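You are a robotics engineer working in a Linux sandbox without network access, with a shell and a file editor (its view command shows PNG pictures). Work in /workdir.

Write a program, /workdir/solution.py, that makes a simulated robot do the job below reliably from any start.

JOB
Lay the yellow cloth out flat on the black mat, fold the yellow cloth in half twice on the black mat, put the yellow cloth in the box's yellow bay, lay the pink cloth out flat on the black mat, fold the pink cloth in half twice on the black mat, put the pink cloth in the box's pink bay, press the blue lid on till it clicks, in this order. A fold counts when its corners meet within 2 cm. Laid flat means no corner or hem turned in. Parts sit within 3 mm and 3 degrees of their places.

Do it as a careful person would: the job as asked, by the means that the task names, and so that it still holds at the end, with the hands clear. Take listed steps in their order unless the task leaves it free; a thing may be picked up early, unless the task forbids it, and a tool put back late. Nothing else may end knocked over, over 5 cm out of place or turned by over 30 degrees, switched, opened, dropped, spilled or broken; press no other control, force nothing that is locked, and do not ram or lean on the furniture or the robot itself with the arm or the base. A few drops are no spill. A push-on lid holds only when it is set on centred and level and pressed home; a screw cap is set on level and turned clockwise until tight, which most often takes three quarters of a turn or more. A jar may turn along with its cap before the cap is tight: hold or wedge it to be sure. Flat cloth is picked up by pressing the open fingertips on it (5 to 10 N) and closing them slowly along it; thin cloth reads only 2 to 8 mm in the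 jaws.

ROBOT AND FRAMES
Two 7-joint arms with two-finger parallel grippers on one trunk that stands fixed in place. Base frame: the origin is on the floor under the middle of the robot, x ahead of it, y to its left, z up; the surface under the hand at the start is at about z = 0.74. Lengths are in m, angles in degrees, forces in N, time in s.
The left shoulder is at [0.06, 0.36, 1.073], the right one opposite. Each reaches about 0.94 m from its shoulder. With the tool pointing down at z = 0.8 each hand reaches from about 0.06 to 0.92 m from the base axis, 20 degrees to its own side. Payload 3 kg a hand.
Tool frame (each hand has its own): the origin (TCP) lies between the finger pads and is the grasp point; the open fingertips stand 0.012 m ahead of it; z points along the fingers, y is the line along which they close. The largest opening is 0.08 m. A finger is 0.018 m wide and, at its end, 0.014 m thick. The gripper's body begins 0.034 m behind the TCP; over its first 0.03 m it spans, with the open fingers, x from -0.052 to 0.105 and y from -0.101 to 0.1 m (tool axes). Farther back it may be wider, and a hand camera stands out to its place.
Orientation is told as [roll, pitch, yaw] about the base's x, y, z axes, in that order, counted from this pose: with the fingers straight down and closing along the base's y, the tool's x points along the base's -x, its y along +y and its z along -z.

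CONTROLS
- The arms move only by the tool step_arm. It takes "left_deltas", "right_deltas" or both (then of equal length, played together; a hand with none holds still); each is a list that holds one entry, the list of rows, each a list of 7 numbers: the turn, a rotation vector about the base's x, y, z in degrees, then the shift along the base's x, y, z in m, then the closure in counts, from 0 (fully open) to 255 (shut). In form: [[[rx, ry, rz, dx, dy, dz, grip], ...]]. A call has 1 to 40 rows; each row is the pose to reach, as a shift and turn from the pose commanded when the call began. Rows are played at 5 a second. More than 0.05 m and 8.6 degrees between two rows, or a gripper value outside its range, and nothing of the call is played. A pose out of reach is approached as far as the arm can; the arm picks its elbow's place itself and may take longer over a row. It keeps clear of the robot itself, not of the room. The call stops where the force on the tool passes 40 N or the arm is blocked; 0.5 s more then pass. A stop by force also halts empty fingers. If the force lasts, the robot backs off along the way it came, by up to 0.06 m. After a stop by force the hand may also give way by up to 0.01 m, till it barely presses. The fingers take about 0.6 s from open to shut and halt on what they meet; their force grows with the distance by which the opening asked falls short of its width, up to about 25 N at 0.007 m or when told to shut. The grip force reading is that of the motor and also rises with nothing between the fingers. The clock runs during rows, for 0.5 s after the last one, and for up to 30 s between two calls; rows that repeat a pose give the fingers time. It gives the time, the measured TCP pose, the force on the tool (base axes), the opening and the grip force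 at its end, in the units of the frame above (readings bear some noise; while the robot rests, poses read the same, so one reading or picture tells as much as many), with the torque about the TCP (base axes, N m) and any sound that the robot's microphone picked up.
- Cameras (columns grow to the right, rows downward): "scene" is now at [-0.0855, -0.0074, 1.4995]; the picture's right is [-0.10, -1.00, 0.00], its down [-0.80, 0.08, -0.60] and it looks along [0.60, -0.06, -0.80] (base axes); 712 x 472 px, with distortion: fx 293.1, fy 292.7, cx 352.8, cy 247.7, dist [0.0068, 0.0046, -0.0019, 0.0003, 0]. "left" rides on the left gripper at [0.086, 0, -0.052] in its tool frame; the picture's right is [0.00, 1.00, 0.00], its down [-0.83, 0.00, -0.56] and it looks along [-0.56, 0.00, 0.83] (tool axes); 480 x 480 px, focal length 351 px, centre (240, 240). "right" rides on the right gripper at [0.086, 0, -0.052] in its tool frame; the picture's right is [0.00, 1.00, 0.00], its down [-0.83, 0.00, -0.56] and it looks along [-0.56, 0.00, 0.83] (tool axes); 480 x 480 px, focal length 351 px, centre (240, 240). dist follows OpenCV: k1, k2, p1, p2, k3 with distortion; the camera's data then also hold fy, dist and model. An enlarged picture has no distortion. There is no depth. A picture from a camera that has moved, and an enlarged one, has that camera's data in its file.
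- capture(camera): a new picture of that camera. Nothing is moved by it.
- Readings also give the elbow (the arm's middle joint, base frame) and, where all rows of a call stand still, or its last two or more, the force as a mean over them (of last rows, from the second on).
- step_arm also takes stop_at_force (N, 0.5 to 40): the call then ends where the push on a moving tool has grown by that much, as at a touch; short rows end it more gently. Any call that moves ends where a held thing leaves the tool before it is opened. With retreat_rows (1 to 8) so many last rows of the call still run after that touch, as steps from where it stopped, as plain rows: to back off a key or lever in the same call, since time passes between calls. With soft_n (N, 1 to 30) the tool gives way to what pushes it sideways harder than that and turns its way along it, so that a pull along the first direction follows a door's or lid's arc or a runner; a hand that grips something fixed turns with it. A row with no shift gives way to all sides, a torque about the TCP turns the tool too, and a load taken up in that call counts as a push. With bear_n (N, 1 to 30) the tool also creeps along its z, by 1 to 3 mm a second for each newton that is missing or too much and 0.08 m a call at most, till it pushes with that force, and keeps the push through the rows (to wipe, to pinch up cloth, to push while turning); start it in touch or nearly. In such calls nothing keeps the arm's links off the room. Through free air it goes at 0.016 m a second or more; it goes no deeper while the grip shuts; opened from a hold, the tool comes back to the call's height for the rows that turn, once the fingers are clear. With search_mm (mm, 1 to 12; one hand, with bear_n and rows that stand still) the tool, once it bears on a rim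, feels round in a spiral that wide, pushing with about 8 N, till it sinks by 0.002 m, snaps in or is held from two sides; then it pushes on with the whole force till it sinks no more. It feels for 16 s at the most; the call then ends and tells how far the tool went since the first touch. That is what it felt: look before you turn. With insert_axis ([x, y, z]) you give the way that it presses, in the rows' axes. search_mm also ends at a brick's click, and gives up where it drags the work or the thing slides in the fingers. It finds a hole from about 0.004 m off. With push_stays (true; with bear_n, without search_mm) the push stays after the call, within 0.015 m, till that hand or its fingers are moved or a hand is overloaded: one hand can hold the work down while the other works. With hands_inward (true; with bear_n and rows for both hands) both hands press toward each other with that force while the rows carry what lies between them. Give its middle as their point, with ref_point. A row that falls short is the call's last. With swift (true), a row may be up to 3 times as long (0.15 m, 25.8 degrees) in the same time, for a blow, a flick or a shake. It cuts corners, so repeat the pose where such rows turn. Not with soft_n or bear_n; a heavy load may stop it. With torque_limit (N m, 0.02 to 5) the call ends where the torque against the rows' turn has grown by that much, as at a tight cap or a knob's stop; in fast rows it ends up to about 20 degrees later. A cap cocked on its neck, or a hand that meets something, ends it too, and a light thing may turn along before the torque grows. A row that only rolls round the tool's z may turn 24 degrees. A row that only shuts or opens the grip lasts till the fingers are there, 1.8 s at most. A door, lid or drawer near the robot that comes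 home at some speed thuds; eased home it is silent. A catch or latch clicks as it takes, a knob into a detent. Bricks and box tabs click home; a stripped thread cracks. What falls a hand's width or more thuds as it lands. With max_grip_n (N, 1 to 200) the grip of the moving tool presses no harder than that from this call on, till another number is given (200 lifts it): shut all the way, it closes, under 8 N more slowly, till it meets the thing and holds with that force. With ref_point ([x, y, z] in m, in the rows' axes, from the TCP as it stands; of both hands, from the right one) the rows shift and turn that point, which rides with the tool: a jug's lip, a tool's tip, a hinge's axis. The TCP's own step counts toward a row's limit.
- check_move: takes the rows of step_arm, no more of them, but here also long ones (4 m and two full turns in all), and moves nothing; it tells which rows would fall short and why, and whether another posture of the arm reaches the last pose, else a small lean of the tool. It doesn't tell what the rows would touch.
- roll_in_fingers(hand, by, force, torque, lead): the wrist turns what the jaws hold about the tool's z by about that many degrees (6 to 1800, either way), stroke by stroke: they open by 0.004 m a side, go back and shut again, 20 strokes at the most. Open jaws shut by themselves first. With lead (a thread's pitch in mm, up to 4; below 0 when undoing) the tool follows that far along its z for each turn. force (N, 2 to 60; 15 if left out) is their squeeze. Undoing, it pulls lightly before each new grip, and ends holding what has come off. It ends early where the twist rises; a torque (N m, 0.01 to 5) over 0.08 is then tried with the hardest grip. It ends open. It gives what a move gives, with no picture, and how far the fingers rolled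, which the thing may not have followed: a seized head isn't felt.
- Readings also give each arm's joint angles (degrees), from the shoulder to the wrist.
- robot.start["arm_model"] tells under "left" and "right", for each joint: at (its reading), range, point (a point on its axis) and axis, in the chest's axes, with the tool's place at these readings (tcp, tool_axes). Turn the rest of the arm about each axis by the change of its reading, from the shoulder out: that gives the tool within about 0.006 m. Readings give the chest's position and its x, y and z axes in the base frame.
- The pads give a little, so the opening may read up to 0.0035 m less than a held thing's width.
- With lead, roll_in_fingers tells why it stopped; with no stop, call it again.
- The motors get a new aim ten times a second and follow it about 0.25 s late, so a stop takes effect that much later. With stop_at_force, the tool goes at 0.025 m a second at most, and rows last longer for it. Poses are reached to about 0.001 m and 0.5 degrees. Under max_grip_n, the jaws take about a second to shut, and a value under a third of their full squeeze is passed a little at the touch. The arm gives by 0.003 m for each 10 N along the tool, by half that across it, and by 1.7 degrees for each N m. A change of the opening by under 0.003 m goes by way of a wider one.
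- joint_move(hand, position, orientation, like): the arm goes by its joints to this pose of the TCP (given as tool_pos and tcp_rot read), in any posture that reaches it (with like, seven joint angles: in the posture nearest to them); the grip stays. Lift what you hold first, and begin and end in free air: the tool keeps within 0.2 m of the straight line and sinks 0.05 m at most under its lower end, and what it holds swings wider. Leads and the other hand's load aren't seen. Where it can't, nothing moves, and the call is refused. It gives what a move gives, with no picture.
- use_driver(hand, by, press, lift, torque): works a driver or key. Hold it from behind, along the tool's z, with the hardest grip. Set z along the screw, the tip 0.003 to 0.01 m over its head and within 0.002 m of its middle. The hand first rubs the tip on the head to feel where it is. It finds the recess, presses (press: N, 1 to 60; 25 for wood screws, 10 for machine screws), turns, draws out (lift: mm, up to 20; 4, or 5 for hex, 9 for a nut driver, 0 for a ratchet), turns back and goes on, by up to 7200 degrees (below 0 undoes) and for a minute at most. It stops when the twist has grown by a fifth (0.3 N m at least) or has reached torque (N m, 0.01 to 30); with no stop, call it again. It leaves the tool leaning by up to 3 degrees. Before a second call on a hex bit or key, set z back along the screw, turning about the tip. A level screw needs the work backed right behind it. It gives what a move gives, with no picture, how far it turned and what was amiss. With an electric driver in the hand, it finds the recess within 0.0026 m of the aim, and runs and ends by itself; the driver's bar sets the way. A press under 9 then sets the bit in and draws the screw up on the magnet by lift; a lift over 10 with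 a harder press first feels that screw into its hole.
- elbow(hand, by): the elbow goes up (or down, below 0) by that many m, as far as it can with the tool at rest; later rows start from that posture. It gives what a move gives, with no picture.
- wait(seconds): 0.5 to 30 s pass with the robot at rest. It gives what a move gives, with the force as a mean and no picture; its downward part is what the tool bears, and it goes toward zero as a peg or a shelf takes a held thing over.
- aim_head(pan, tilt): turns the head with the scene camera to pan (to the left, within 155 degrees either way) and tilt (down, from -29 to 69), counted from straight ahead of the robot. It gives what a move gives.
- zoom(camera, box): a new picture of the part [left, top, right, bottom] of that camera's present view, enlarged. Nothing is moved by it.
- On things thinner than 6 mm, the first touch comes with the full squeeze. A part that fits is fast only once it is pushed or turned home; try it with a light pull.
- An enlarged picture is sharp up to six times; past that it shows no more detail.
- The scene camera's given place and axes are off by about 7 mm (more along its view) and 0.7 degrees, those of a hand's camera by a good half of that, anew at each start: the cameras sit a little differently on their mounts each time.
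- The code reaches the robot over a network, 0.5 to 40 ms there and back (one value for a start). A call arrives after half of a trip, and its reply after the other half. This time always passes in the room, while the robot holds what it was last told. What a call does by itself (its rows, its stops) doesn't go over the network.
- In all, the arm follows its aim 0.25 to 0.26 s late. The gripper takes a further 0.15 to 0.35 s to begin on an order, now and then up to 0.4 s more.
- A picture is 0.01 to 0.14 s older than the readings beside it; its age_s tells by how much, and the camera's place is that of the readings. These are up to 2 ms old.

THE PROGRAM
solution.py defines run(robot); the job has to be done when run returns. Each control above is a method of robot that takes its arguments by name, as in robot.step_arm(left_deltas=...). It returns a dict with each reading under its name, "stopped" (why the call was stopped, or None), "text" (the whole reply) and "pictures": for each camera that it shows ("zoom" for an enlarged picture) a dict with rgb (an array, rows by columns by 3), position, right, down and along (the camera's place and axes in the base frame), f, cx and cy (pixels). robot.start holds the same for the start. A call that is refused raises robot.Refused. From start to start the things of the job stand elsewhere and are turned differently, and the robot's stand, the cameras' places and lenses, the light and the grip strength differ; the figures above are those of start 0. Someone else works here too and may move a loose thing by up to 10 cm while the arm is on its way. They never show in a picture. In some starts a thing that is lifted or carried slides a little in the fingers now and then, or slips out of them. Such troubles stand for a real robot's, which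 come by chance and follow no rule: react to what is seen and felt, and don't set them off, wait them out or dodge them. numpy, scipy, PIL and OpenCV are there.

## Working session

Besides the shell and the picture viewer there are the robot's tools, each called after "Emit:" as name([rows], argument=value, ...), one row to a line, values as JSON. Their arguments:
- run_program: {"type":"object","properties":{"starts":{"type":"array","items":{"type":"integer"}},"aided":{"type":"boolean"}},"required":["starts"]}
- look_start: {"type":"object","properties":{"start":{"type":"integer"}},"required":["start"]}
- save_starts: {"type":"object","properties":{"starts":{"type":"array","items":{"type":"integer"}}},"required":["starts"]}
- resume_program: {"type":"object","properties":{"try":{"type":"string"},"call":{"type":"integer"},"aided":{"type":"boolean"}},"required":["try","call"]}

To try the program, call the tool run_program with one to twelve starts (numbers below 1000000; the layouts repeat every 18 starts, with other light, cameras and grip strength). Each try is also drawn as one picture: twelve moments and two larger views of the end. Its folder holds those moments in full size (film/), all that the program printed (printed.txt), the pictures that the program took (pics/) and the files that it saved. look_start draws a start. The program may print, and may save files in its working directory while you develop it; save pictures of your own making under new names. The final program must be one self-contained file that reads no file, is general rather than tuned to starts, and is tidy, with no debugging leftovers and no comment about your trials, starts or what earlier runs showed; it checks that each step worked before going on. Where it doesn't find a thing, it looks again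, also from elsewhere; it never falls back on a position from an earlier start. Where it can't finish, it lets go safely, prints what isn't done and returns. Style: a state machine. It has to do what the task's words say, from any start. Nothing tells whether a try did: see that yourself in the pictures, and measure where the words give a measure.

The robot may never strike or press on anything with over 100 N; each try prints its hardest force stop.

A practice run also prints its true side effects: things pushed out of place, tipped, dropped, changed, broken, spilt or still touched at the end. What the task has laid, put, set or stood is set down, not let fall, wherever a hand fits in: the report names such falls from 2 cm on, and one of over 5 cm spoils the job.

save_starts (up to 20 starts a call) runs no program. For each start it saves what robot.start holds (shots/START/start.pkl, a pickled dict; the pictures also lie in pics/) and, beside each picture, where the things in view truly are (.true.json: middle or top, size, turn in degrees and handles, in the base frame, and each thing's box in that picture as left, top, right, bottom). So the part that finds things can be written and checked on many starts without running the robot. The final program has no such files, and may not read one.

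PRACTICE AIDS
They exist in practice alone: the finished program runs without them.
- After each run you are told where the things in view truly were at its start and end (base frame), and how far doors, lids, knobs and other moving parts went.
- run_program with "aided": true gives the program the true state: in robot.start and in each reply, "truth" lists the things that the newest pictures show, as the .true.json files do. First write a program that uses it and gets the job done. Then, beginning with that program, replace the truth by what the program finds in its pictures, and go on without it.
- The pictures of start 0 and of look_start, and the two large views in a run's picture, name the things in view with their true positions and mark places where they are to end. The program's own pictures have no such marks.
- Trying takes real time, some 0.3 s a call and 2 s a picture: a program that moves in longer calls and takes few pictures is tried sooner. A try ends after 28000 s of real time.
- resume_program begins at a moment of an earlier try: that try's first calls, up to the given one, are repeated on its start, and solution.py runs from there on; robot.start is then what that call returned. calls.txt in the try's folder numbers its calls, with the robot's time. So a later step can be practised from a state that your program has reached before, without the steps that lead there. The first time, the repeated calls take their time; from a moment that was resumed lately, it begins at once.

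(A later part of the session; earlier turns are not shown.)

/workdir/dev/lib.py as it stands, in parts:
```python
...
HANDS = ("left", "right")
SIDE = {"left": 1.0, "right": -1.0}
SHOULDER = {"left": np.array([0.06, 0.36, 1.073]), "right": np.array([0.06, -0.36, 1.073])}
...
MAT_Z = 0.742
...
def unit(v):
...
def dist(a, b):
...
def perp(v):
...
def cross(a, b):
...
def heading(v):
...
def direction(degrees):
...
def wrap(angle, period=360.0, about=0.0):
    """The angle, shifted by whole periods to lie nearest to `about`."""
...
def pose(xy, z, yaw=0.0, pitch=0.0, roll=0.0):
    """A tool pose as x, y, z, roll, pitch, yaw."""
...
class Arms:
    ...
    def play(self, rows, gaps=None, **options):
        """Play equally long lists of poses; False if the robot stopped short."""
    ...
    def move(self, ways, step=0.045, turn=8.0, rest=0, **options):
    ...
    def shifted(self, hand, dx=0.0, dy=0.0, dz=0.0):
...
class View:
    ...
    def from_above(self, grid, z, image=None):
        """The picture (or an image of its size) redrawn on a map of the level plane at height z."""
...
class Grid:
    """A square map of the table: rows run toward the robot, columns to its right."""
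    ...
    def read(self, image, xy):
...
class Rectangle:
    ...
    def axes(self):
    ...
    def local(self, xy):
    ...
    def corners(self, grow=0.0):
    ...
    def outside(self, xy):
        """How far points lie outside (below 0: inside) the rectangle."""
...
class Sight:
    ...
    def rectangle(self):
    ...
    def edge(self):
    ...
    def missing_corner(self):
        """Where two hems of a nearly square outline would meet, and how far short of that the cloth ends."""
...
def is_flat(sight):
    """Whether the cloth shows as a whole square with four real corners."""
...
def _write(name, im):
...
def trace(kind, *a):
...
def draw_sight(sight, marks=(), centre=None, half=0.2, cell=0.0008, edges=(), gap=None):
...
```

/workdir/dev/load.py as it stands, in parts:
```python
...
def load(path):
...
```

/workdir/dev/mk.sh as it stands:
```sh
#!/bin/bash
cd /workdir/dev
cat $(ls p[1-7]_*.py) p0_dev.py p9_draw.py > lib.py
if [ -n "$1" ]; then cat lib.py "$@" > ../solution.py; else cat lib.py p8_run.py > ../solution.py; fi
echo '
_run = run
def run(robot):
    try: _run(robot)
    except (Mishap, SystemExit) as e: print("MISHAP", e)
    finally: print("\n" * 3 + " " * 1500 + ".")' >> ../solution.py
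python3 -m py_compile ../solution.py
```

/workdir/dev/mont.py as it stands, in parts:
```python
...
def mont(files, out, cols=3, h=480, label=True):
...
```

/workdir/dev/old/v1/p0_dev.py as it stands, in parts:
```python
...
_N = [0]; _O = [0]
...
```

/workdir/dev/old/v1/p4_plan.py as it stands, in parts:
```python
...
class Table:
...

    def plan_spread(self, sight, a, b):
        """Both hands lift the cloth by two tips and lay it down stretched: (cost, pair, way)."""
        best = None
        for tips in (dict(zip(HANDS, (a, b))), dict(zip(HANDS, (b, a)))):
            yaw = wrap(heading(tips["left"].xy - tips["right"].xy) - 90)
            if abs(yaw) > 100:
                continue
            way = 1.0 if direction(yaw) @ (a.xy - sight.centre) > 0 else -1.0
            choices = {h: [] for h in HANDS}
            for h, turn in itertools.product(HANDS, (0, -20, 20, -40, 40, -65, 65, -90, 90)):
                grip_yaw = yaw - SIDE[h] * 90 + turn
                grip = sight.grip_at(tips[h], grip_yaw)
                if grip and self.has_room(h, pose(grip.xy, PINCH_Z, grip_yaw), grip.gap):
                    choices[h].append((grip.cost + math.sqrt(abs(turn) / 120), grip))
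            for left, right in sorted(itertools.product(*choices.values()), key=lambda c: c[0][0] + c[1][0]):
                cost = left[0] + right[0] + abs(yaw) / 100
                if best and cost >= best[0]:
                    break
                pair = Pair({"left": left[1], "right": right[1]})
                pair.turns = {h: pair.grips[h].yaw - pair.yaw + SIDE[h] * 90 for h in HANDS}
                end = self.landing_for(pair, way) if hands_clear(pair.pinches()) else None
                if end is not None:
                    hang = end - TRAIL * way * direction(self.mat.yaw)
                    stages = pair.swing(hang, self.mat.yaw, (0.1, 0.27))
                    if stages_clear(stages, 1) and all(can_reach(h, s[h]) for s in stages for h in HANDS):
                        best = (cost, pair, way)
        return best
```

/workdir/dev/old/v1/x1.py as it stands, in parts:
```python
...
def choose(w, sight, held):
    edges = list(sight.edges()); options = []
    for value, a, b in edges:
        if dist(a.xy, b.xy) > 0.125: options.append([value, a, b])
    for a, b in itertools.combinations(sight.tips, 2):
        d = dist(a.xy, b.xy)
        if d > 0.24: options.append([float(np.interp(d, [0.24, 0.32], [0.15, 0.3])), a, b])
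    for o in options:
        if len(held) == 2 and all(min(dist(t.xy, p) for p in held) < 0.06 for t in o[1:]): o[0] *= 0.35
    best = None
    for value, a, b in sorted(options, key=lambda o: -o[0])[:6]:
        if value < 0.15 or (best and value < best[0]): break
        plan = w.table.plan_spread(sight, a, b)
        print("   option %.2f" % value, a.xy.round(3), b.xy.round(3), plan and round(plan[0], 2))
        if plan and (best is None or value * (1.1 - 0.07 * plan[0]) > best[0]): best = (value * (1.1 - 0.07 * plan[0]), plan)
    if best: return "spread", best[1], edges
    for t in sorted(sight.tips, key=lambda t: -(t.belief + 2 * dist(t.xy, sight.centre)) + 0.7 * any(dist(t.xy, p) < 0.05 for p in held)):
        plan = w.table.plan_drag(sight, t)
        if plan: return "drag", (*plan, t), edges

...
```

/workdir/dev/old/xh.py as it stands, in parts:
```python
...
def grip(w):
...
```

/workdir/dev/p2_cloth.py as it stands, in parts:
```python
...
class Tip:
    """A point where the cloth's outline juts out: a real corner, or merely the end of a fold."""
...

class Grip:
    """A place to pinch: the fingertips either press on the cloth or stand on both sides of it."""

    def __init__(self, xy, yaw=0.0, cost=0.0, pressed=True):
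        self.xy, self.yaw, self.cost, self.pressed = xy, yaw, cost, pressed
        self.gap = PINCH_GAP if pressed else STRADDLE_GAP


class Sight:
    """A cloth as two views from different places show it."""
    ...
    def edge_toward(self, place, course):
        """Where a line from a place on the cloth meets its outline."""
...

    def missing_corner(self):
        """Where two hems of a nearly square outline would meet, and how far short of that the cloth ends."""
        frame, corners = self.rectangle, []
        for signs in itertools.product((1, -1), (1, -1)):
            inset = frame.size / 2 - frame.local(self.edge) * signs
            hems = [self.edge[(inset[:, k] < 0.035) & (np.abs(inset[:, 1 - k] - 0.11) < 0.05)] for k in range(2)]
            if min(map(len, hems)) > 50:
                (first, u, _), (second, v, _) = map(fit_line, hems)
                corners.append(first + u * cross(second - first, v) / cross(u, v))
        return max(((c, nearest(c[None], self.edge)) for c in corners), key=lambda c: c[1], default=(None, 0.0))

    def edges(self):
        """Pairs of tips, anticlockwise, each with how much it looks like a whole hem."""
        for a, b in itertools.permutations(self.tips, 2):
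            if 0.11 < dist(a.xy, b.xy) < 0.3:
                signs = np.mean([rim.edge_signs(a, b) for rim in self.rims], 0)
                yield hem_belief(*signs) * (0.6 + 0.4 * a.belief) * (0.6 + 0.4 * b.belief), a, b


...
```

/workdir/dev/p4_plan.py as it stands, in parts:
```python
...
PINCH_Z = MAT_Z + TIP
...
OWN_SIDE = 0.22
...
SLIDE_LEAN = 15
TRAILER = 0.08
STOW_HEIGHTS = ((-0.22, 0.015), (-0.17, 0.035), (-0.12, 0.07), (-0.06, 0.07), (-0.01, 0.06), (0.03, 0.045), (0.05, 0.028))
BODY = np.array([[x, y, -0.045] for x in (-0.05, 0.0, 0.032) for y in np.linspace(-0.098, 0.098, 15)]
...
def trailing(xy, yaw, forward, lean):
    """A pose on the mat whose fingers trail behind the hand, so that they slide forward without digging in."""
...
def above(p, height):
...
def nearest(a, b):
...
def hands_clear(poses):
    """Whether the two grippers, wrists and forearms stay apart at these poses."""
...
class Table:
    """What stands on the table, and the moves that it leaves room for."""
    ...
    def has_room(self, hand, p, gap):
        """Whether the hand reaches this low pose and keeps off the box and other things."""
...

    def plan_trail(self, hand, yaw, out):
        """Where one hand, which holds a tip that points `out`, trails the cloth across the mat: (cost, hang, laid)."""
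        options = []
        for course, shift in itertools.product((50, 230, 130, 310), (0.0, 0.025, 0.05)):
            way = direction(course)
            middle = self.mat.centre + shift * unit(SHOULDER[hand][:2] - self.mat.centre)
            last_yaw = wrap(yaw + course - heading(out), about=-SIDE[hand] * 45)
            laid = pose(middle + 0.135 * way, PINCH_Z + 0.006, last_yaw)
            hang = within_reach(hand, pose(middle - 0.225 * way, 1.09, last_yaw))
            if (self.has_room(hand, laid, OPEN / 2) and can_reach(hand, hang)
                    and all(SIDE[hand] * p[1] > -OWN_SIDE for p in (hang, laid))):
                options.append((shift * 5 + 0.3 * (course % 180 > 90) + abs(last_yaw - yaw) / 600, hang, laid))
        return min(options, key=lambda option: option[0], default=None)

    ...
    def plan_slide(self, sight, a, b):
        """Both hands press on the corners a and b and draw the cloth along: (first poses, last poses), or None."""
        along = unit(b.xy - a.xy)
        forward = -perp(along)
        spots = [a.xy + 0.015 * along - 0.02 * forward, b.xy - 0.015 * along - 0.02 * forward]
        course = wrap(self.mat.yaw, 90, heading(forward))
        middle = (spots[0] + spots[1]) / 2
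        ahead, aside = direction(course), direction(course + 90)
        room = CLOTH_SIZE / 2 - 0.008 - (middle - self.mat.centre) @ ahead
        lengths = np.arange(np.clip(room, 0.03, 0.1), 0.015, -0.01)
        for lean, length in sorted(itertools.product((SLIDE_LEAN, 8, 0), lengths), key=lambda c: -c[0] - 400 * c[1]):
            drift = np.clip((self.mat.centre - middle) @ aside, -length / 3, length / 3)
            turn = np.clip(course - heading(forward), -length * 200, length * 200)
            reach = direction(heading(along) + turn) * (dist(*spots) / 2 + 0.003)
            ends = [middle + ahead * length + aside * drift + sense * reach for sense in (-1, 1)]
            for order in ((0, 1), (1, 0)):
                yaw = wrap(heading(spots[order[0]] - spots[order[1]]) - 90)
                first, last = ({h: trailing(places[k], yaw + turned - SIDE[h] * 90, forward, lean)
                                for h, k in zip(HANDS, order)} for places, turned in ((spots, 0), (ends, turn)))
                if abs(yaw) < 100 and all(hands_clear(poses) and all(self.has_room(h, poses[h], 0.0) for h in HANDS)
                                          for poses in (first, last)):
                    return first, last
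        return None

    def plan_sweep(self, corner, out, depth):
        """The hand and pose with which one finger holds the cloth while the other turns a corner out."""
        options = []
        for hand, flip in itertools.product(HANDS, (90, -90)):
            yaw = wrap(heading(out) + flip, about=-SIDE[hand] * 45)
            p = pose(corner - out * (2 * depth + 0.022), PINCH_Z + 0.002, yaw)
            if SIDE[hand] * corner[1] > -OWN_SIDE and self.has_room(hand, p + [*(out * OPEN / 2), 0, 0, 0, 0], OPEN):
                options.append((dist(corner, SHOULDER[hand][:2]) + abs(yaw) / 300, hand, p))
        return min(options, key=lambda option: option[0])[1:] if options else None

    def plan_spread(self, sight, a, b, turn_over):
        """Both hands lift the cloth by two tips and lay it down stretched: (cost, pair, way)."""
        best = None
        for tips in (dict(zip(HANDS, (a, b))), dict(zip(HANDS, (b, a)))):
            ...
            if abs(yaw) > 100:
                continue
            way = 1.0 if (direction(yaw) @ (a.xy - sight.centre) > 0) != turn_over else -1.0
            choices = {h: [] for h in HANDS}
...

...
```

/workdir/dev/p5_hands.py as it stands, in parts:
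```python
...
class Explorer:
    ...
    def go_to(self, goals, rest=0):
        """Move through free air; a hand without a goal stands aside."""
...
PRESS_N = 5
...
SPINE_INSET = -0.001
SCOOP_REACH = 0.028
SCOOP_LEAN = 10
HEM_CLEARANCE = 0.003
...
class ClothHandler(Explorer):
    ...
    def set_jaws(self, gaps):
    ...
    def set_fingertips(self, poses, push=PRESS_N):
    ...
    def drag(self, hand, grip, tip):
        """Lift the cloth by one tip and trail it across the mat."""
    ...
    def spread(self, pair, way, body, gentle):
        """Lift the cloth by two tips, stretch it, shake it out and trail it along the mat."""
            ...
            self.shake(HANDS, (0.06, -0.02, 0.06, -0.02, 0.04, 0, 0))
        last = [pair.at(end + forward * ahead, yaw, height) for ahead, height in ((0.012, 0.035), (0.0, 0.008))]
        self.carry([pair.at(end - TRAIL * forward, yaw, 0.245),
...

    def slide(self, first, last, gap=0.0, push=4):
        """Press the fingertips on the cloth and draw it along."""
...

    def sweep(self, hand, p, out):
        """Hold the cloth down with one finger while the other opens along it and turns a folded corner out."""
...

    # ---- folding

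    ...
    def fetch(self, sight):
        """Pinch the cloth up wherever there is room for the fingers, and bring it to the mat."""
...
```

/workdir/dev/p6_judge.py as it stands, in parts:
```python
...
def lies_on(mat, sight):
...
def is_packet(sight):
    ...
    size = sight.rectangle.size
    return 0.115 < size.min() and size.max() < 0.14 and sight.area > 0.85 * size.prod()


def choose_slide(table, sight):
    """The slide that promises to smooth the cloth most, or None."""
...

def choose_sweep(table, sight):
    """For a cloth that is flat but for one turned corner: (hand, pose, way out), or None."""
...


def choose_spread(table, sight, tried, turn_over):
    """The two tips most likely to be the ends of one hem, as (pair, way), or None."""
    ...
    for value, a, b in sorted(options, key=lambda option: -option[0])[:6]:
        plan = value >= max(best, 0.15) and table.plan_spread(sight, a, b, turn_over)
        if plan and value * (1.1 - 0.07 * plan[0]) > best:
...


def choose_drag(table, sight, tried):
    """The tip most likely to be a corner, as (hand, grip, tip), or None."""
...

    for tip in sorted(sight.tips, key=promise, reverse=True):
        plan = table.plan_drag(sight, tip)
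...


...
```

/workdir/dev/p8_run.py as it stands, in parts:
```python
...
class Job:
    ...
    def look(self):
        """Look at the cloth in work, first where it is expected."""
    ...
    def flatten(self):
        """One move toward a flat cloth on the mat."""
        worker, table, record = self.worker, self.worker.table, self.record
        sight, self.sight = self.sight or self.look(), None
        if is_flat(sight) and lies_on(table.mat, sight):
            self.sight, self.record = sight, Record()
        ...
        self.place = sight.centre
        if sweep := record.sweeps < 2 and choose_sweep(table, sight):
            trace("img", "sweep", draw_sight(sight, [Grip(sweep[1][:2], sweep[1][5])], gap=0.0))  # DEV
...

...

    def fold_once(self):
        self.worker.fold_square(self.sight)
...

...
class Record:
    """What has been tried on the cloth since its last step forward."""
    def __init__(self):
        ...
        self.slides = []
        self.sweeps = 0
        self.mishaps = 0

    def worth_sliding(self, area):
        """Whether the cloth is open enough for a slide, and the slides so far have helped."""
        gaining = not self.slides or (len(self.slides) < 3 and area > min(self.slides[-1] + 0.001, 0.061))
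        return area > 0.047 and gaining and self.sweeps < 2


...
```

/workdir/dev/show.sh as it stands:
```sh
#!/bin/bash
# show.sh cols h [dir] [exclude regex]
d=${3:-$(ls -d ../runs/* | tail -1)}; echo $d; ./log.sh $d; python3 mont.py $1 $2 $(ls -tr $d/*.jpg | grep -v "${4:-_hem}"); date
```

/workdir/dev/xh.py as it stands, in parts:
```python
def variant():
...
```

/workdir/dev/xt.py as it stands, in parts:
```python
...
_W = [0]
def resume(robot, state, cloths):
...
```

View /workdir/dev/m.png

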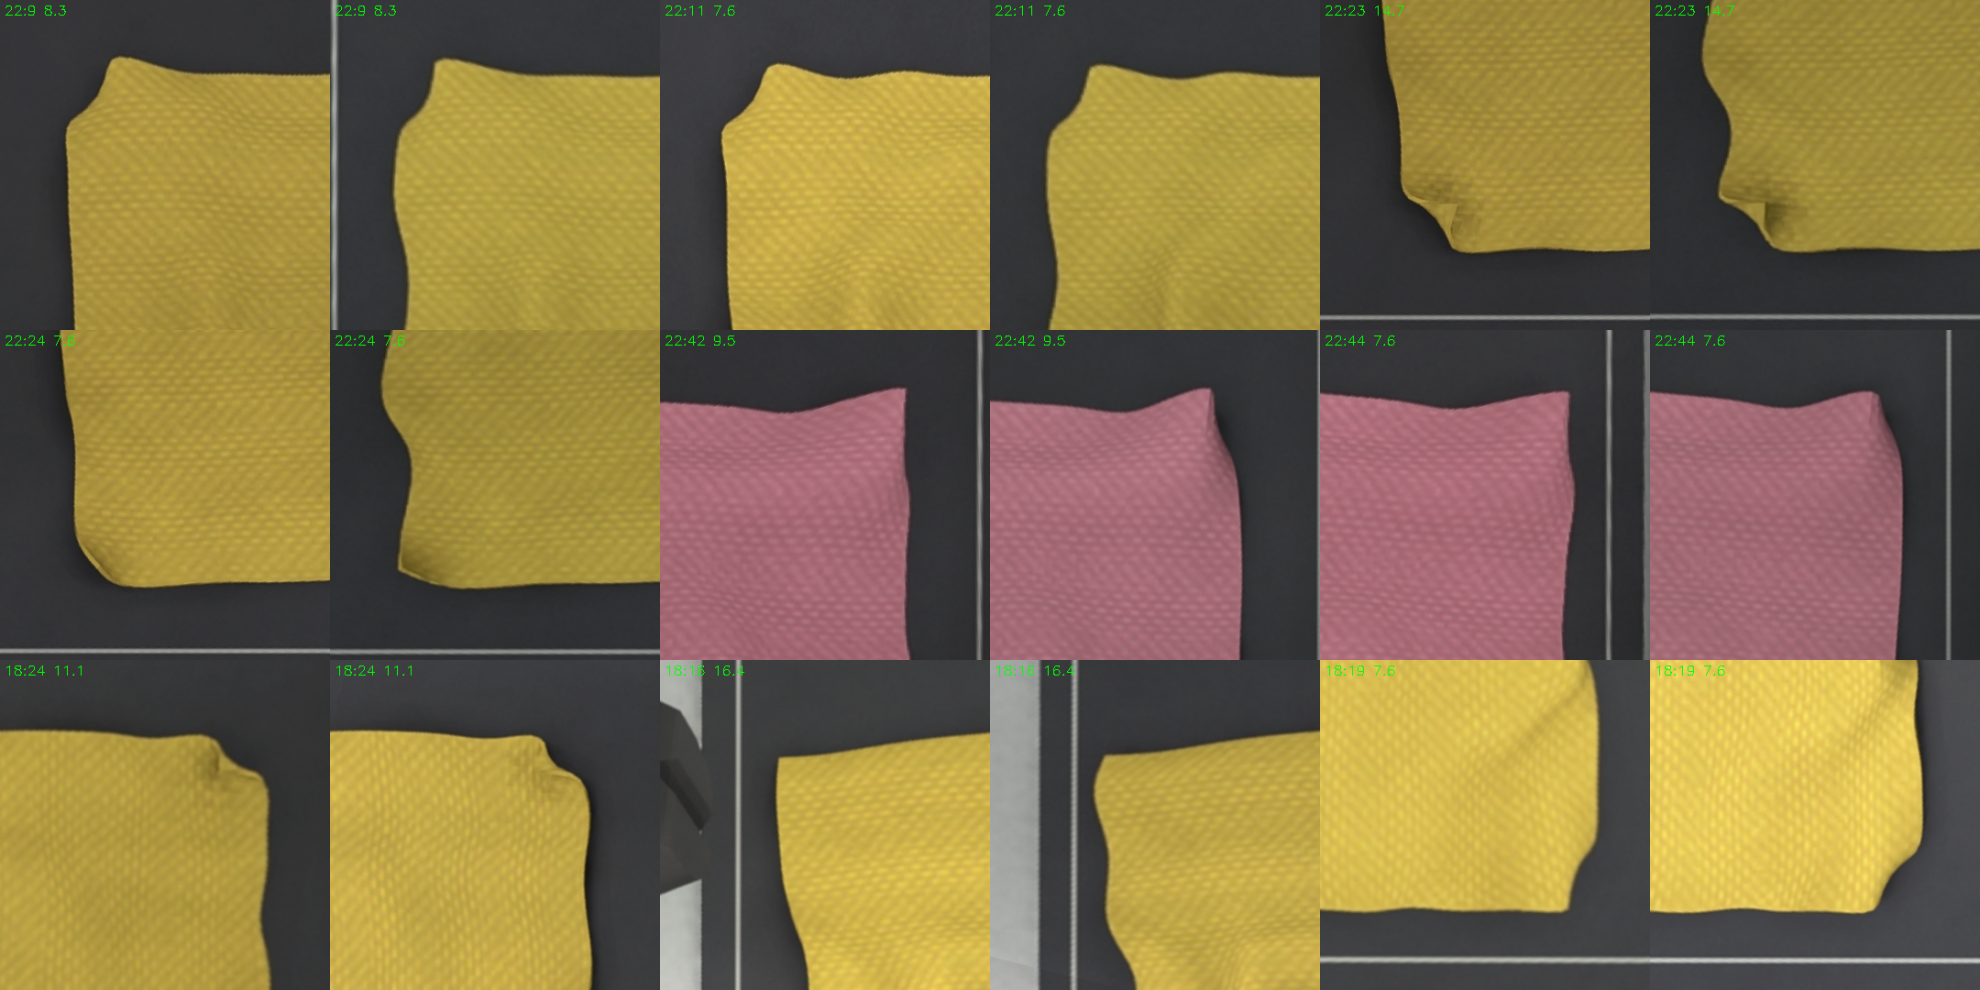

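```bash
cd /workdir/dev; e=../runs/075_start18; rm -f m.png; python3 mont.py 6 330 $(ls $e/0[2-9]_*.jpg $e/1[0-7]_*.jpg $e/2[789]_[ds]*.jpg $e/4[0-4]_spread.jpg); awk '$2>240 && $2<250' ../runs/075_start22/calls.txt | head -30 | cut -c1-60 | tr '\n' ';'; head -3 ../runs/075_start22/calls.txt
```

```text
183 240.9 s step_arm;184 242.1 s step_arm;185 243.2 s step_arm;186 245.7 s step_arm;187 246.9 s step_arm;188 249.0 s step_arm;189 249.1 s capture;190 249.1 s capture;191 249.2 s zoom;192 249.3 s zoom;193 249.3 s zoom;194 249.4 s zoom;195 249.5 s zoom;196 249.6 s zoom;197 249.6 s zoom;198 249.7 s zoom;1 2.0 s step_arm
2 2.0 s capture
3 2.2 s capture
```

View /workdir/dev/m.png

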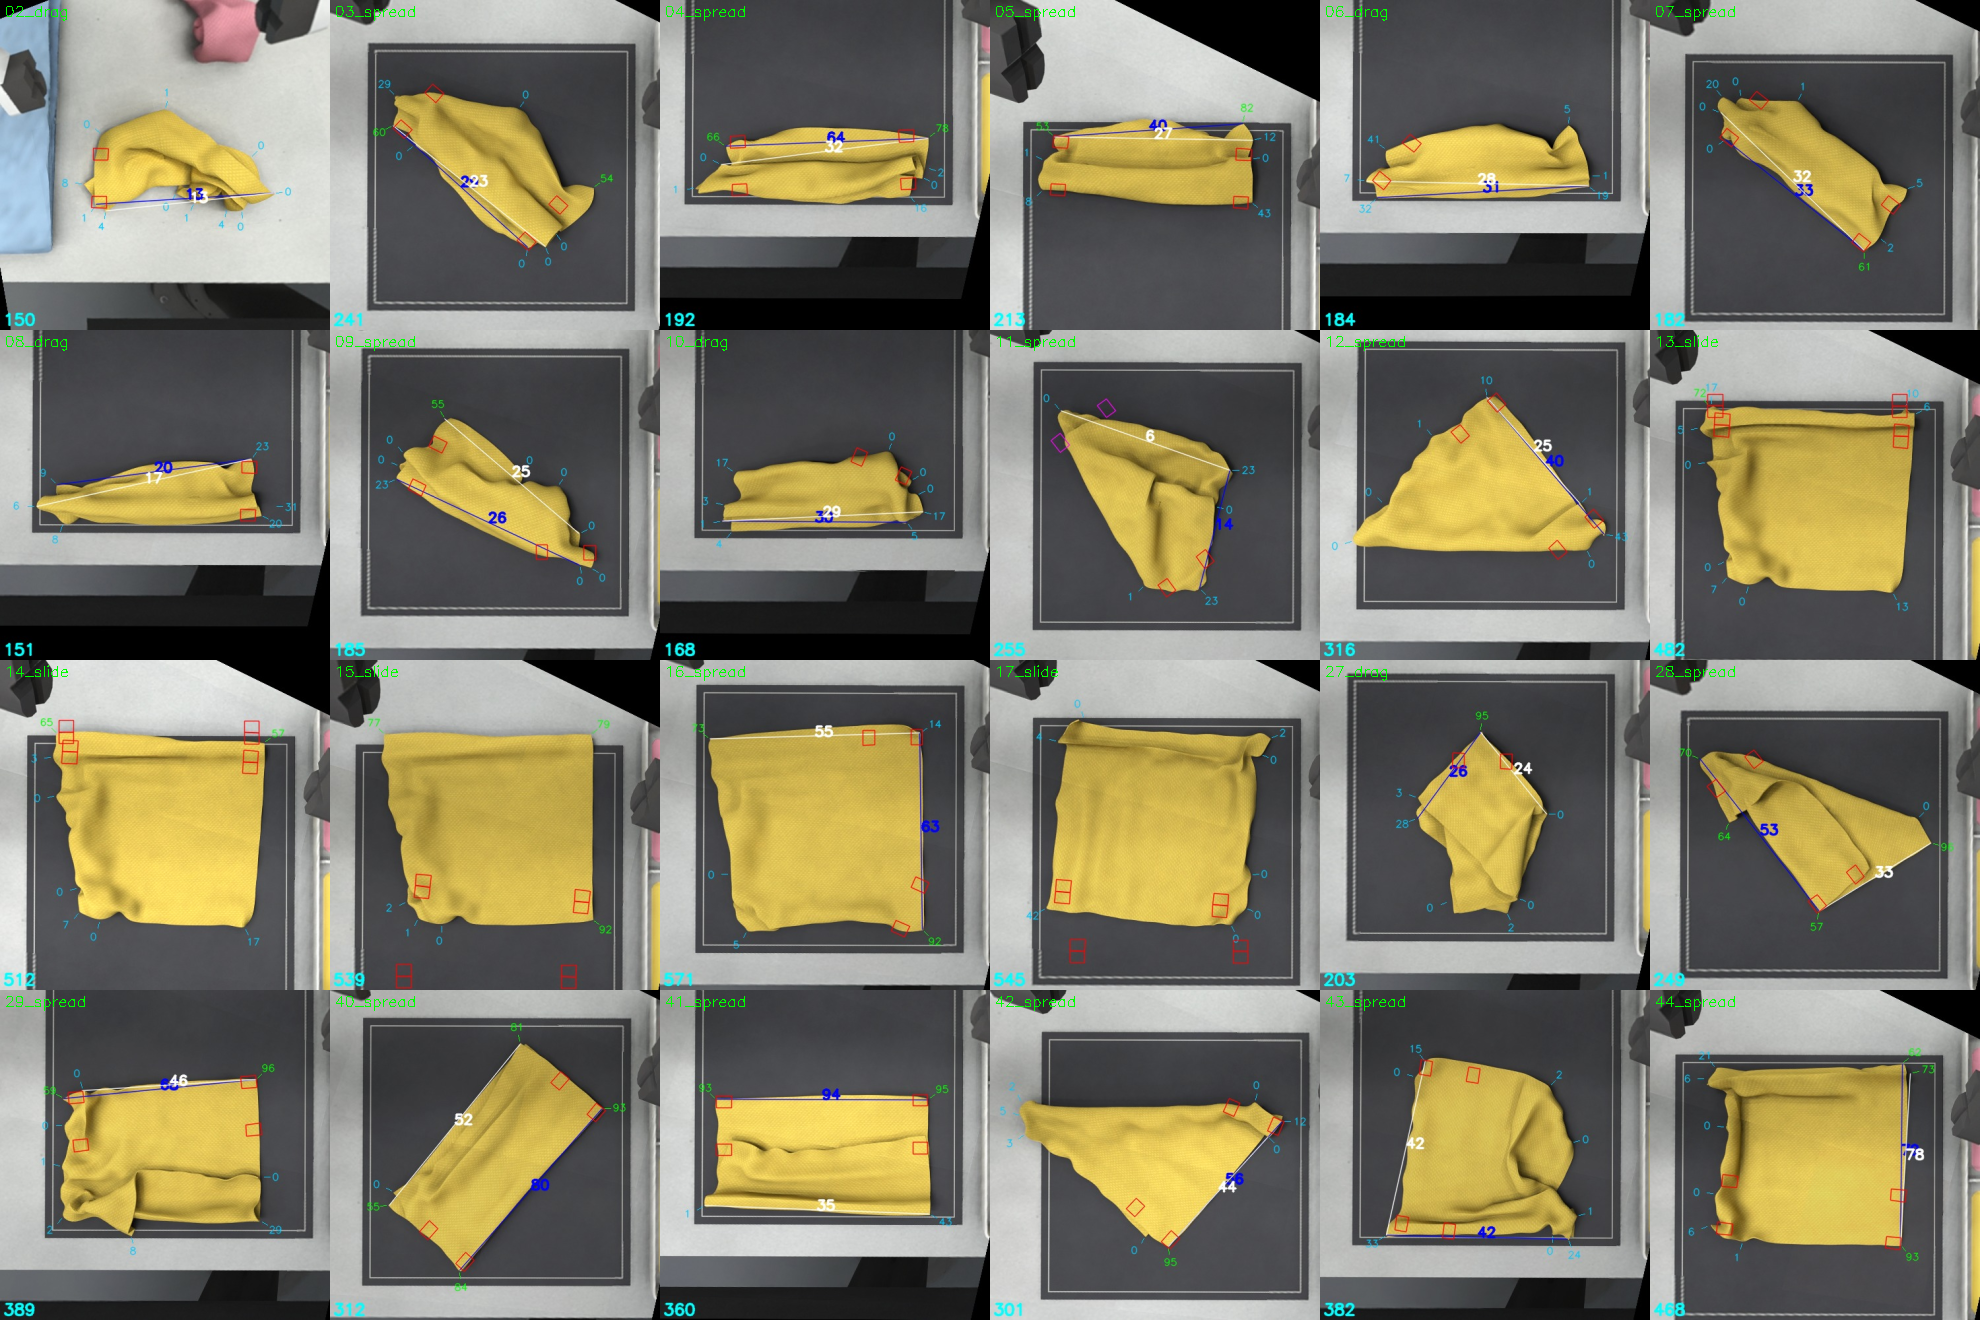

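```bash
cd /workdir/dev; grep RESTORE ../runs/075_start22/printed.txt | sed 's/RESTORE/S22 =/' >> xt.py; grep RESTORE ../runs/075_start18/printed.txt | sed 's/RESTORE/S18 =/' >> xt.py
sed -i 's/SCOOP_REACH = 0.028/SCOOP_REACH = 0.036/; s/SCOOP_LEAN = 10/SCOOP_LEAN = 9/' p5_hands.py
sed -i 's/(-0.01, 0.06), (0.03, 0.045), (0.05, 0.028))/(-0.015, 0.06), (0.022, 0.045), (0.04, 0.028))/' p4_plan.py
cat >> xh.py <<'E'
def ear_pic(job, c0, n=""):
    s = job.look(); c, depth = s.missing_corner(); print("EAR", n, c.round(3), round(depth, 4), is_flat(s))
    c0 = min(s.rectangle.corners(), key=lambda q: dist(q, c0)); out = unit(c0 - s.centre); _W[0] += 1
    _write("%02d_w%02d%s" % (_N[0], _W[0], n), s.views[1].from_above(Grid(c0 - out * 0.06, 0.07, 0.0004), MAT_Z + 0.003))
    return s, c, depth, unit(c - s.centre)
def rub(w, h, a, b, push=4, lean=0, turn=0):
    go = unit(b - a); yaw = wrap(heading(go) + turn, 180, -SIDE[h] * 45)
    w.slide(*({h: trailing(p, yaw, go, lean)} for p in (a, b)), push=push)
E
cat > e45.py <<'E'
def run(robot):
    job, w = resume(robot, S22, ["yellow"]); k = variant(); arms = w.arms
    s, c, depth, out = ear_pic(job, np.array([0.77, 0.2]))
    rub(w, "left", c - out * (depth + 0.017), c - out * (depth + 0.045))
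    s, c2, depth, out = ear_pic(job, c, "in")
    tip = s.edge[np.argmax(s.edge @ out)]
    rub(w, "left", tip - out * 0.025, tip + out * 0.0)
    s, c2, depth, out = ear_pic(job, c, "out")
E
echo 0 > variant.txt; ./mk.sh p8_run.py xt.py xh.py e45.py
```

```text
(no output)
```

Emit:
resume_program(try="075_start22", call=188)

```text
start 22: the program ran to its end; ended at 294 s after 47 calls; force stops 2, the hardest at 40 N; side effects: none; picture: runs/080_start22/film.png
truly, at the start (base frame, m): yellow cloth middle [0.571, 0.36, 0.76]; black mat top [0.645, 0.07, 0.742], turned -90.0 degrees; box's yellow bay top [0.567, -0.205, 0.744], turned -90.0 degrees; pink cloth middle [0.795, 0.372, 0.757]; box's pink bay top [0.742, -0.205, 0.744], turned -90.0 degrees; blue lid middle [0.743, -0.412, 0.757], turned -85.0 degrees; grey wipe box middle [0.655, -0.205, 0.76], turned -90.0 degrees
truly, at the end (base frame, m): yellow cloth middle [0.635, -0.078, 0.756]; black mat top [0.645, 0.07, 0.742], turned -90.0 degrees; box's yellow bay top [0.567, -0.208, 0.744], turned -89.0 degrees; pink cloth middle [0.795, 0.372, 0.757]; box's pink bay top [0.742, -0.206, 0.744], turned -89.0 degrees; blue lid middle [0.743, -0.412, 0.757], turned -85.0 degrees; grey wipe box middle [0.655, -0.207, 0.76], turned -89.0 degrees
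by 0.006 m and 0.0 degrees)
   . t=289.6 r574 L [0.743, -0.064, 0.787] [0, 0, 6] F[-1, 0, 0] w0.0000 g23 R [0.446, -0.47, 1.079] [0, 0, 0] F[1, 0, 1] w0.0798 g0 {'bear_n': 4}  left hand out of reach, approached as far as the arm can: row 1 (row 1: the arm is stretched; short by 0.006 m and 0.0 degrees)
   . t=290.4 r575 L [0.743, -0.064, 0.787] [0, 0, 6] F[0, 0, 0] w0.0000 g24 R [0.446, -0.47, 1.079] [0, 0, 0] F[1, 0, 0] w0.0798 g0 {'bear_n': 4}  left hand out of reach, approached as far as the arm can: row 1 (row 1: the arm is stretched; short by 0.006 m and 0.0 degrees)
   . t=291.5 r576 L [0.743, -0.062, 0.859] [0, 0, 6] F[0, 1, -1] w0.0000 g23 R [0.446, -0.47, 1.079] [0, 0, 0] F[1, 0, 0] w0.0798 g0  
   . t=293.9 r579 L [0.588, 0.195, 1.052] [-24, 18, 0] F[0, 1, 0] w0.0798 g0 R [0.596, -0.052, 1.049] [23, 18, 0] F[0, 0, 2] w0.0798 g0 {'swift': True} 
saved 03_sight real 584
   area 0.0207 [0.2641 0.1004] yaw 0 fill 0.782 at [ 0.64  -0.072]
EAR out [ 0.844 -0.038] 0.0792 False



                                                                                                                                                                                                                                                                                                                                                                                                                                                                                                                                                                                                                                                                                                                                                                                                                                                                                                                                                                                                                                                                                                                                                                                                                                                                                                                                                                                                                                                          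                                                                                                  .
```

```bash
cd /workdir/dev; rm -f m.png; ./show.sh 5 350
```

```text
../runs/080_start22
VARIANT 0;a192;EAR [ 0.409 -54] 0.1051 False;a205;EAR in [ 0.916 -44] 0.1473 False;a207;EAR out [ 0.844 -38] 792 False;

   . t=282.9 r565 L [0.745, -0.065, 0.818] [0, 0, 6] F[0, 0, 0] w0.0000 R [0.446, -0.47, 1.079] [0, 0, 0] F[0, 0, 0] w0.0798 {'swift': True}  left hand out of reach, : row 6 (row 6: the arm is stretched; short by 0.008 m and 1.0 d
   . t=283.6 r566 L [0.744, -0.066, 0.809] [0, 0, 6] F[0, 0, 0] w0.0000 R [0.446, -0.47, 1.079] [0, 0, 0] F[0, 1, 0] w0.0798   left hand out of reach, : row 1 (row 1: the arm is stretched; short by 0.031 m and 0.0 degrees)
   . t=288.9 r572 L [0.742, -0.065, 0.788] [0, 0, 6] F[0, 0, 0] w0.0000 R [0.446, -0.47, 1.079] [0, 0, 0] F[0, 0, 0] w0.0798 {'bear_n': 4}  left hand out of reach, : row 1 (row 1: the arm is stretched; short by 0.006 m and 0.0 deg
   . t=289.6 r574 L [0.743, -0.064, 0.787] [0, 0, 6] F[-1, 0, 0] w0.0000 R [0.446, -0.47, 1.079] [0, 0, 0] F[1, 0, 1] w0.0798 {'bear_n': 4}  left hand out of reach, : row 1 (row 1: the arm is stretched; short by 0.006 m and 0.0 de
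   . t=290.4 r575 L [0.743, -0.064, 0.787] [0, 0, 6] F[0, 0, 0] w0.0000 R [0.446, -0.47, 1.079] [0, 0, 0] F[1, 0, 0] w0.0798 {'bear_n': 4}  left hand out of reach, : row 1 (row 1: the arm is stretched; short by 0.006 m and 0.0 deg
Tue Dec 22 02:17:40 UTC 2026
```

View /workdir/dev/m.png

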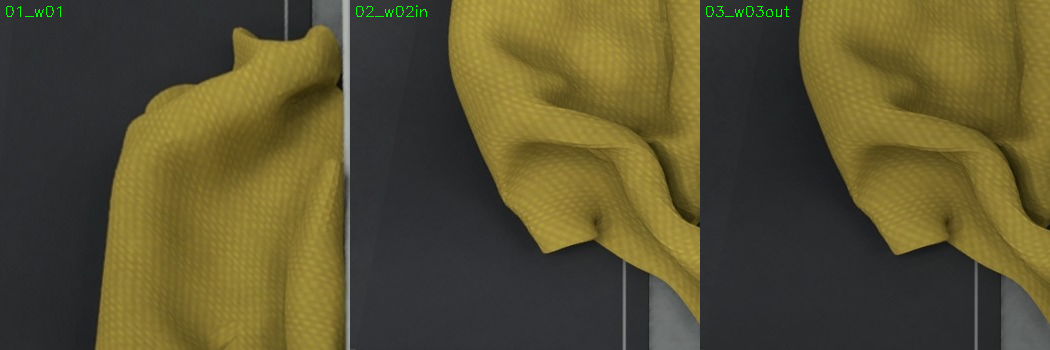

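```bash
cd /workdir/dev; grep -h -A2 "STATE check_packet\|^check_packet" ../runs/0{51,73,75,76,77}*/printed.txt | grep area; grep -h "area" ../runs/0{51,73,76,77}*/printed.txt; python3 - <<'E'
s=open('p2_cloth.py').read()
a=s.index('    def missing_corner'); b=s.index('    def edges(self)')
s=s[:a]+'''    def worst_corner(self):
        """The corner of a nearly square outline that falls shortest of where its two hems would meet."""
        frame, ears = self.rectangle, []
        for signs in itertools.product((1, -1), (1, -1)):
            inset = frame.size / 2 - frame.local(self.edge) * signs
            hems = [self.edge[(inset[:, k] < 0.035) & (np.abs(inset[:, 1 - k] - 0.11) < 0.06)] for k in range(2)]
            if min(map(len, hems)) > 50:
                (first, u, _), (second, v, _) = sorted(map(fit_line, hems), key=lambda line: -line[2])
                corner = first + u * cross(second - first, v) / cross(u, v)
                ears.append(Ear(corner, nearest(corner[None], self.edge), unit(first - corner), unit(second - corner)))
        return max(ears, key=lambda ear: ear.depth, default=None)

    def flanks(self):
        """The middles of the outline's two long sides, as tips."""
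        frame = self.rectangle
        tips = []
        for out in frame.axes[np.argmin(frame.size)] * [[1], [-1]]:
            tips.append(Tip(self.edge_toward(self.centre, out), 0.0))
            tips[-1].out = out
        return tips

'''+s[b:]
s=s.replace('''class Grip:''','''class Ear:
    """A corner that is turned in: where it belongs, how far short it falls, and the ways its two hems run."""

    def __init__(self, corner, depth, wavier, straighter):
        self.corner, self.depth, self.hems = corner, depth, (wavier, straighter)
        self.out = -unit(wavier + straighter)


class Grip:''')
open('p2_cloth.py','w').write(s)

s=open('p4_plan.py').read()
a=s.index('    def plan_sweep'); b=s.index('    def plan_spread')
s=s[:a]+'''    def plan_stroke(self, ear, along, inward):
        """One hand holds a hem down while the other strokes it out over the ear: (first poses, last poses), or None."""
        pin = ear.corner + 0.225 * along + 0.015 * inward
        start, end = (ear.corner + a * along + b * inward for a, b in ((0.05, 0.015), (-0.004, 0.009)))
        for lean, (stroker, holder) in itertools.product((SLIDE_LEAN, 8, 0), (HANDS, HANDS[::-1])):
            yaw = wrap(heading(-SIDE[stroker] * along) - 90)
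            first, last = ({stroker: trailing(place, yaw - SIDE[stroker] * 90, -along, lean),
                            holder: pose(pin, PINCH_Z, yaw - SIDE[holder] * 90)} for place in (start, end))
            if abs(yaw) < 100 and self.suits(first) and self.suits(last):
                return first, last
        return None

    def plan_parting(self, place, axis, shift, gap):
        """The hand and pose with which the shut fingers press on a place and part along an axis, or None."""
        options = []
        for hand, flip in itertools.product(HANDS, (90, -90)):
            p = pose(place, PINCH_Z + 0.002, wrap(heading(axis) + flip, about=-SIDE[hand] * 45))
            if SIDE[hand] * place[1] > -OWN_SIDE and self.has_room(hand, p + [*shift, 0, 0, 0, 0], gap):
                options.append((dist(place, SHOULDER[hand][:2]) + abs(p[5]) / 300, hand, p))
        return min(options, key=lambda option: option[0])[1:] if options else None

'''+s[b:]
s=s.replace('''                if abs(yaw) < 100 and all(hands_clear(poses) and all(self.has_room(h, poses[h], 0.0) for h in HANDS)
                                          for poses in (first, last)):
''','''                if abs(yaw) < 100 and self.suits(first) and self.suits(last):
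''')
s=s.replace('''    def plan_trail(''','''    def suits(self, poses):
        """Whether both hands, shut, have room at these low poses."""
        return hands_clear(poses) and all(self.has_room(h, poses[h], 0.0) for h in HANDS)

    def plan_trail(''')
s=s.replace('def plan_spread(self, sight, a, b, turn_over):','def plan_spread(self, sight, a, b):')
s=s.replace('way = 1.0 if (direction(yaw) @ (a.xy - sight.centre) > 0) != turn_over else -1.0','way = 1.0 if direction(yaw) @ (a.xy - sight.centre) > 0 else -1.0')
open('p4_plan.py','w').write(s)

s=open('p5_hands.py').read()
a=s.index('    def sweep('); b=s.index('    # ---- folding')
s=s[:a]+'''    def part_fingers(self, hand, p, shift, gap):
        """Press the shut fingertips on the cloth and open them along it, while the hand shifts."""
        arms = self.arms
        self.set_jaws({hand: 0.0})
        self.go_to({hand: above(p, 0.06)})
        self.set_fingertips({hand: p})
        shares = np.linspace(0, 1, round(gap / 0.008) + 1)[1:]
        arms.play({hand: [arms.shifted(hand, *(shift * k)) for k in shares]}, {hand: list(gap * shares)}, bear_n=PRESS_N)
        arms.play({hand: [arms.aim[hand]] * 2})
        arms.move({hand: [arms.shifted(hand, dz=0.015), arms.shifted(hand, dz=0.07)]})

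'''+s[b:]
s=s.replace('((0.012, 0.035), (0.0, 0.008))','((0.012, 0.038), (0.0, 0.012))')
open('p5_hands.py','w').write(s)

s=open('p6_judge.py').read()
a=s.index('def choose_sweep'); b=s.index('def choose_spread')
s=s[:a]+'''def turned_corner(sight):
    """The one corner that keeps the cloth from lying flat, or None."""
    ear = sight.worst_corner() if sight.area > 0.061 else None
    return ear if ear and 0.006 < ear.depth < 0.032 else None


def is_roll(sight):
    """Whether the cloth lies pleated or rolled along its weave, with no hem free to take."""
    width, length = sorted(sight.rectangle.size)
    return width < 0.125 and 0.2 < length < 0.3 and all(belief < 0.7 for belief, _, _ in sight.edges())


'''+s[b:]
s=s.replace('def choose_spread(table, sight, tried, turn_over):','def choose_spread(table, sight, tried):').replace('table.plan_spread(sight, a, b, turn_over)','table.plan_spread(sight, a, b)')
s=s.replace('''def choose_drag(table, sight, tried):''','''def choose_drag(table, sight, tips, tried):''').replace('sorted(sight.tips, key=promise','sorted(tips, key=promise')
s=s.replace("return 0.115 < size.min() and size.max() < 0.14 and sight.area > 0.85 * size.prod()","return 0.115 < size.min() and size.max() < 0.14 and sight.area > 0.88 * size.prod()")
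open('p6_judge.py','w').write(s)

s=open('p8_run.py').read()
a=s.index('        if sweep := '); b=s.index('    def fold_once')
s=s[:a]+'''        if not (self.turn_corner_out(sight) or self.smooth(sight)):
            self.lay_anew(sight)
        self.place = None
        return "flatten"

    def turn_corner_out(self, sight):
        """Try the next remedy on a turned corner; False if there is no such corner or no remedy left."""
        worker, table, ear = self.worker, self.worker.table, turned_corner(sight)
        while ear and self.record.remedies:
            remedy = self.record.remedies.pop(0)
            trace("ear", remedy, ear.corner, ear.depth)  # DEV
            trace("img", remedy, sight.views[1].from_above(Grid(ear.corner - ear.out * 0.06, 0.07, 0.0004), MAT_Z + 0.003))  # DEV
            if remedy in ("stroke", "cross-stroke"):
                if plan := table.plan_stroke(ear, *ear.hems[::1 if remedy == "stroke" else -1]):
                    worker.slide(*plan)
                    return True
            else:
                inset, axis, shift, gap = {"splay": (ear.depth + 0.011, perp(ear.out), 0.003, 0.04),
                                           "sweep": (2 * ear.depth + 0.022, ear.out, 0.03, 0.06)}[remedy]
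                if plan := table.plan_parting(ear.corner - inset * ear.out, axis, shift * ear.out, gap):
                    worker.part_fingers(*plan, shift * ear.out, gap)
                    return True
        return False

    def smooth(self, sight):
        """Draw a nearly flat cloth along the mat; False if that promises nothing."""
        slide = self.record.worth_sliding(sight.area) and choose_slide(self.worker.table, sight)
        if slide:
            trace("img", "slide", draw_sight(sight, [Grip(p[:2], p[5]) for poses in slide for p in poses.values()], gap=0.0))  # DEV
            self.record.slides.append(sight.area)
            self.worker.slide(*slide)
        return bool(slide)

    def lay_anew(self, sight):
        """Lift the cloth by the best hold that it offers, and lay it on the mat."""
        worker, table, last = self.worker, self.worker.table, self.record
        record = self.record = Record()
        tried = [] if last.slides else last.tried
        free = table.box.outside(sight.cells).min() > -0.01
        pluck = free and not last.plucked and is_roll(sight) and choose_drag(table, sight, sight.flanks(), tried)
        if spread := free and not pluck and choose_spread(table, sight, tried):
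            trace("img", "spread", draw_sight(sight, list(spread[0].grips.values()), edges=list(sight.edges())))  # DEV
            record.tried = [grip.xy for grip in spread[0].grips.values()]
            worker.spread(*spread, sight.centre, gentle=sight.area > 0.048)
            record.tried = [worker.arms.aim[h][:2] for h in HANDS]
        elif drag := pluck or free and choose_drag(table, sight, sight.tips, tried):
            trace("img", "pluck" if pluck else "drag", draw_sight(sight, [drag[1]], edges=list(sight.edges())))  # DEV
            record.tried, record.plucked = [drag[1].xy], bool(pluck)
            worker.drag(*drag)
            record.tried = [worker.arms.aim[drag[0]][:2]]
        else:
            trace("img", "fetch", draw_sight(sight))  # DEV
            worker.fetch(sight)

'''+s[b:]
s=s.replace('''        self.sweeps = 0
''','''        self.remedies = ["stroke", "splay", "sweep", "cross-stroke"]
        self.plucked = False
''').replace('return area > 0.047 and gaining and self.sweeps < 2','return area > 0.047 and gaining')
s=s.replace('''        worker, table, record = self.worker, self.worker.table, self.record
        sight, self.sight = self.sight or self.look(), None
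        if is_flat(sight) and lies_on(table.mat, sight):''','''        sight, self.sight = self.sight or self.look(), None
        if is_flat(sight) and lies_on(self.worker.table.mat, sight):''')
open('p8_run.py','w').write(s)
E
./mk.sh; cat > t8.py <<'E'
from load import *; from lib import *; import sys, glob
from mont import mont
ims=[]
for d,n in [a.split(":") for a in sys.argv[1:]]:
    f=glob.glob(f"../runs/{d}/{int(n):02d}_sight.pkl")[0]; o=load(f); s=Sight(o["views"],o["colour"]); t=Table(o["mat"],o["box"]); ear=turned_corner(s)
    if ear:
        st=[t.plan_stroke(ear,*ear.hems[::k]) for k in (1,-1)]
        pa=[t.plan_parting(ear.corner-i*ear.out,ax,sh*ear.out,g) for i,ax,sh,g in ((ear.depth + 0.011, perp(ear.out), 0.003, 0.04),(2 * ear.depth + 0.022, ear.out, 0.03, 0.06))]
        print(d,n,ear.corner.round(3),round(ear.depth,4),[bool(x) for x in st+pa], ear.hems[0].round(1))
        ims.append(draw_sight(s,[Grip(p[:2],p[5]) for poses in (st[0] or ()) for p in poses.values()]+[Grip(x[1][:2],x[1][5]) for x in pa[:1] if x],gap=0.0)[...,::-1])
    else:
        r=is_roll(s); dr=r and choose_drag(t,s,s.flanks(),[]); print(d,n,s.rectangle.size.round(3),r,bool(dr))
        if dr: ims.append(draw_sight(s,[dr[1]])[...,::-1])
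mont(ims,"m.png",6,300)
E
rm -f m.png; python3 t8.py 075_start22:{2,3,6,9,23,35,36,42} 075_start18:{2,3,4,5,7,18,19,24,28}
```

```text
   area 0.0154 [0.1264 0.1317] yaw 42 fill 0.927 at [0.553 0.068]
   area 0.0319 [0.2579 0.1262] yaw -39 fill 0.980 at [0.539 0.075]
   area 0.0158 [0.132  0.1336] yaw 44 fill 0.895 at [0.544 0.072]
   area 0.0319 [0.2578 0.1261] yaw -39 fill 0.980 at [0.539 0.075]
   area 0.0199 [0.1653 0.1668] yaw -43 fill 0.721 at [0.513 0.077]
   area 0.0319 [0.2581 0.1261] yaw -39 fill 0.980 at [0.539 0.075]
   area 0.0169 [0.1383 0.1318] yaw 40 fill 0.929 at [0.548 0.082]
075_start22 2 [0.223 0.109] True True
075_start22 3 [0.153 0.311] False False
075_start22 6 [0.302 0.171] False False
075_start22 9 [0.774 0.202] 0.0084 [True, False, True, True] [ 0. -1.]
075_start22 23 [0.509 0.191] 0.0147 [False, True, True, True] [1.  0.1]
075_start22 35 [0.215 0.091] True True
075_start22 36 [0.148 0.184] False False
075_start22 42 [ 0.76  -0.064] 0.0092 [False, True, True, True] [-1.  0.]
075_start18 2 [0.122 0.223] True True
075_start18 3 [0.254 0.129] False False
075_start18 4 [0.093 0.257] True True
075_start18 5 [0.101 0.257] True True
075_start18 7 [0.09  0.246] True True
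075_start18 18 [0.568 0.14 ] 0.0097 [True, True, True, True] [-1.  0.]
075_start18 19 [ 0.301 -0.094] 0.008 [False, True, True, True] [1. 0.]
075_start18 24 [ 0.567 -0.105] 0.0111 [False, True, True, True] [-1.  0.]
075_start18 28 [0.147 0.295] False False
```

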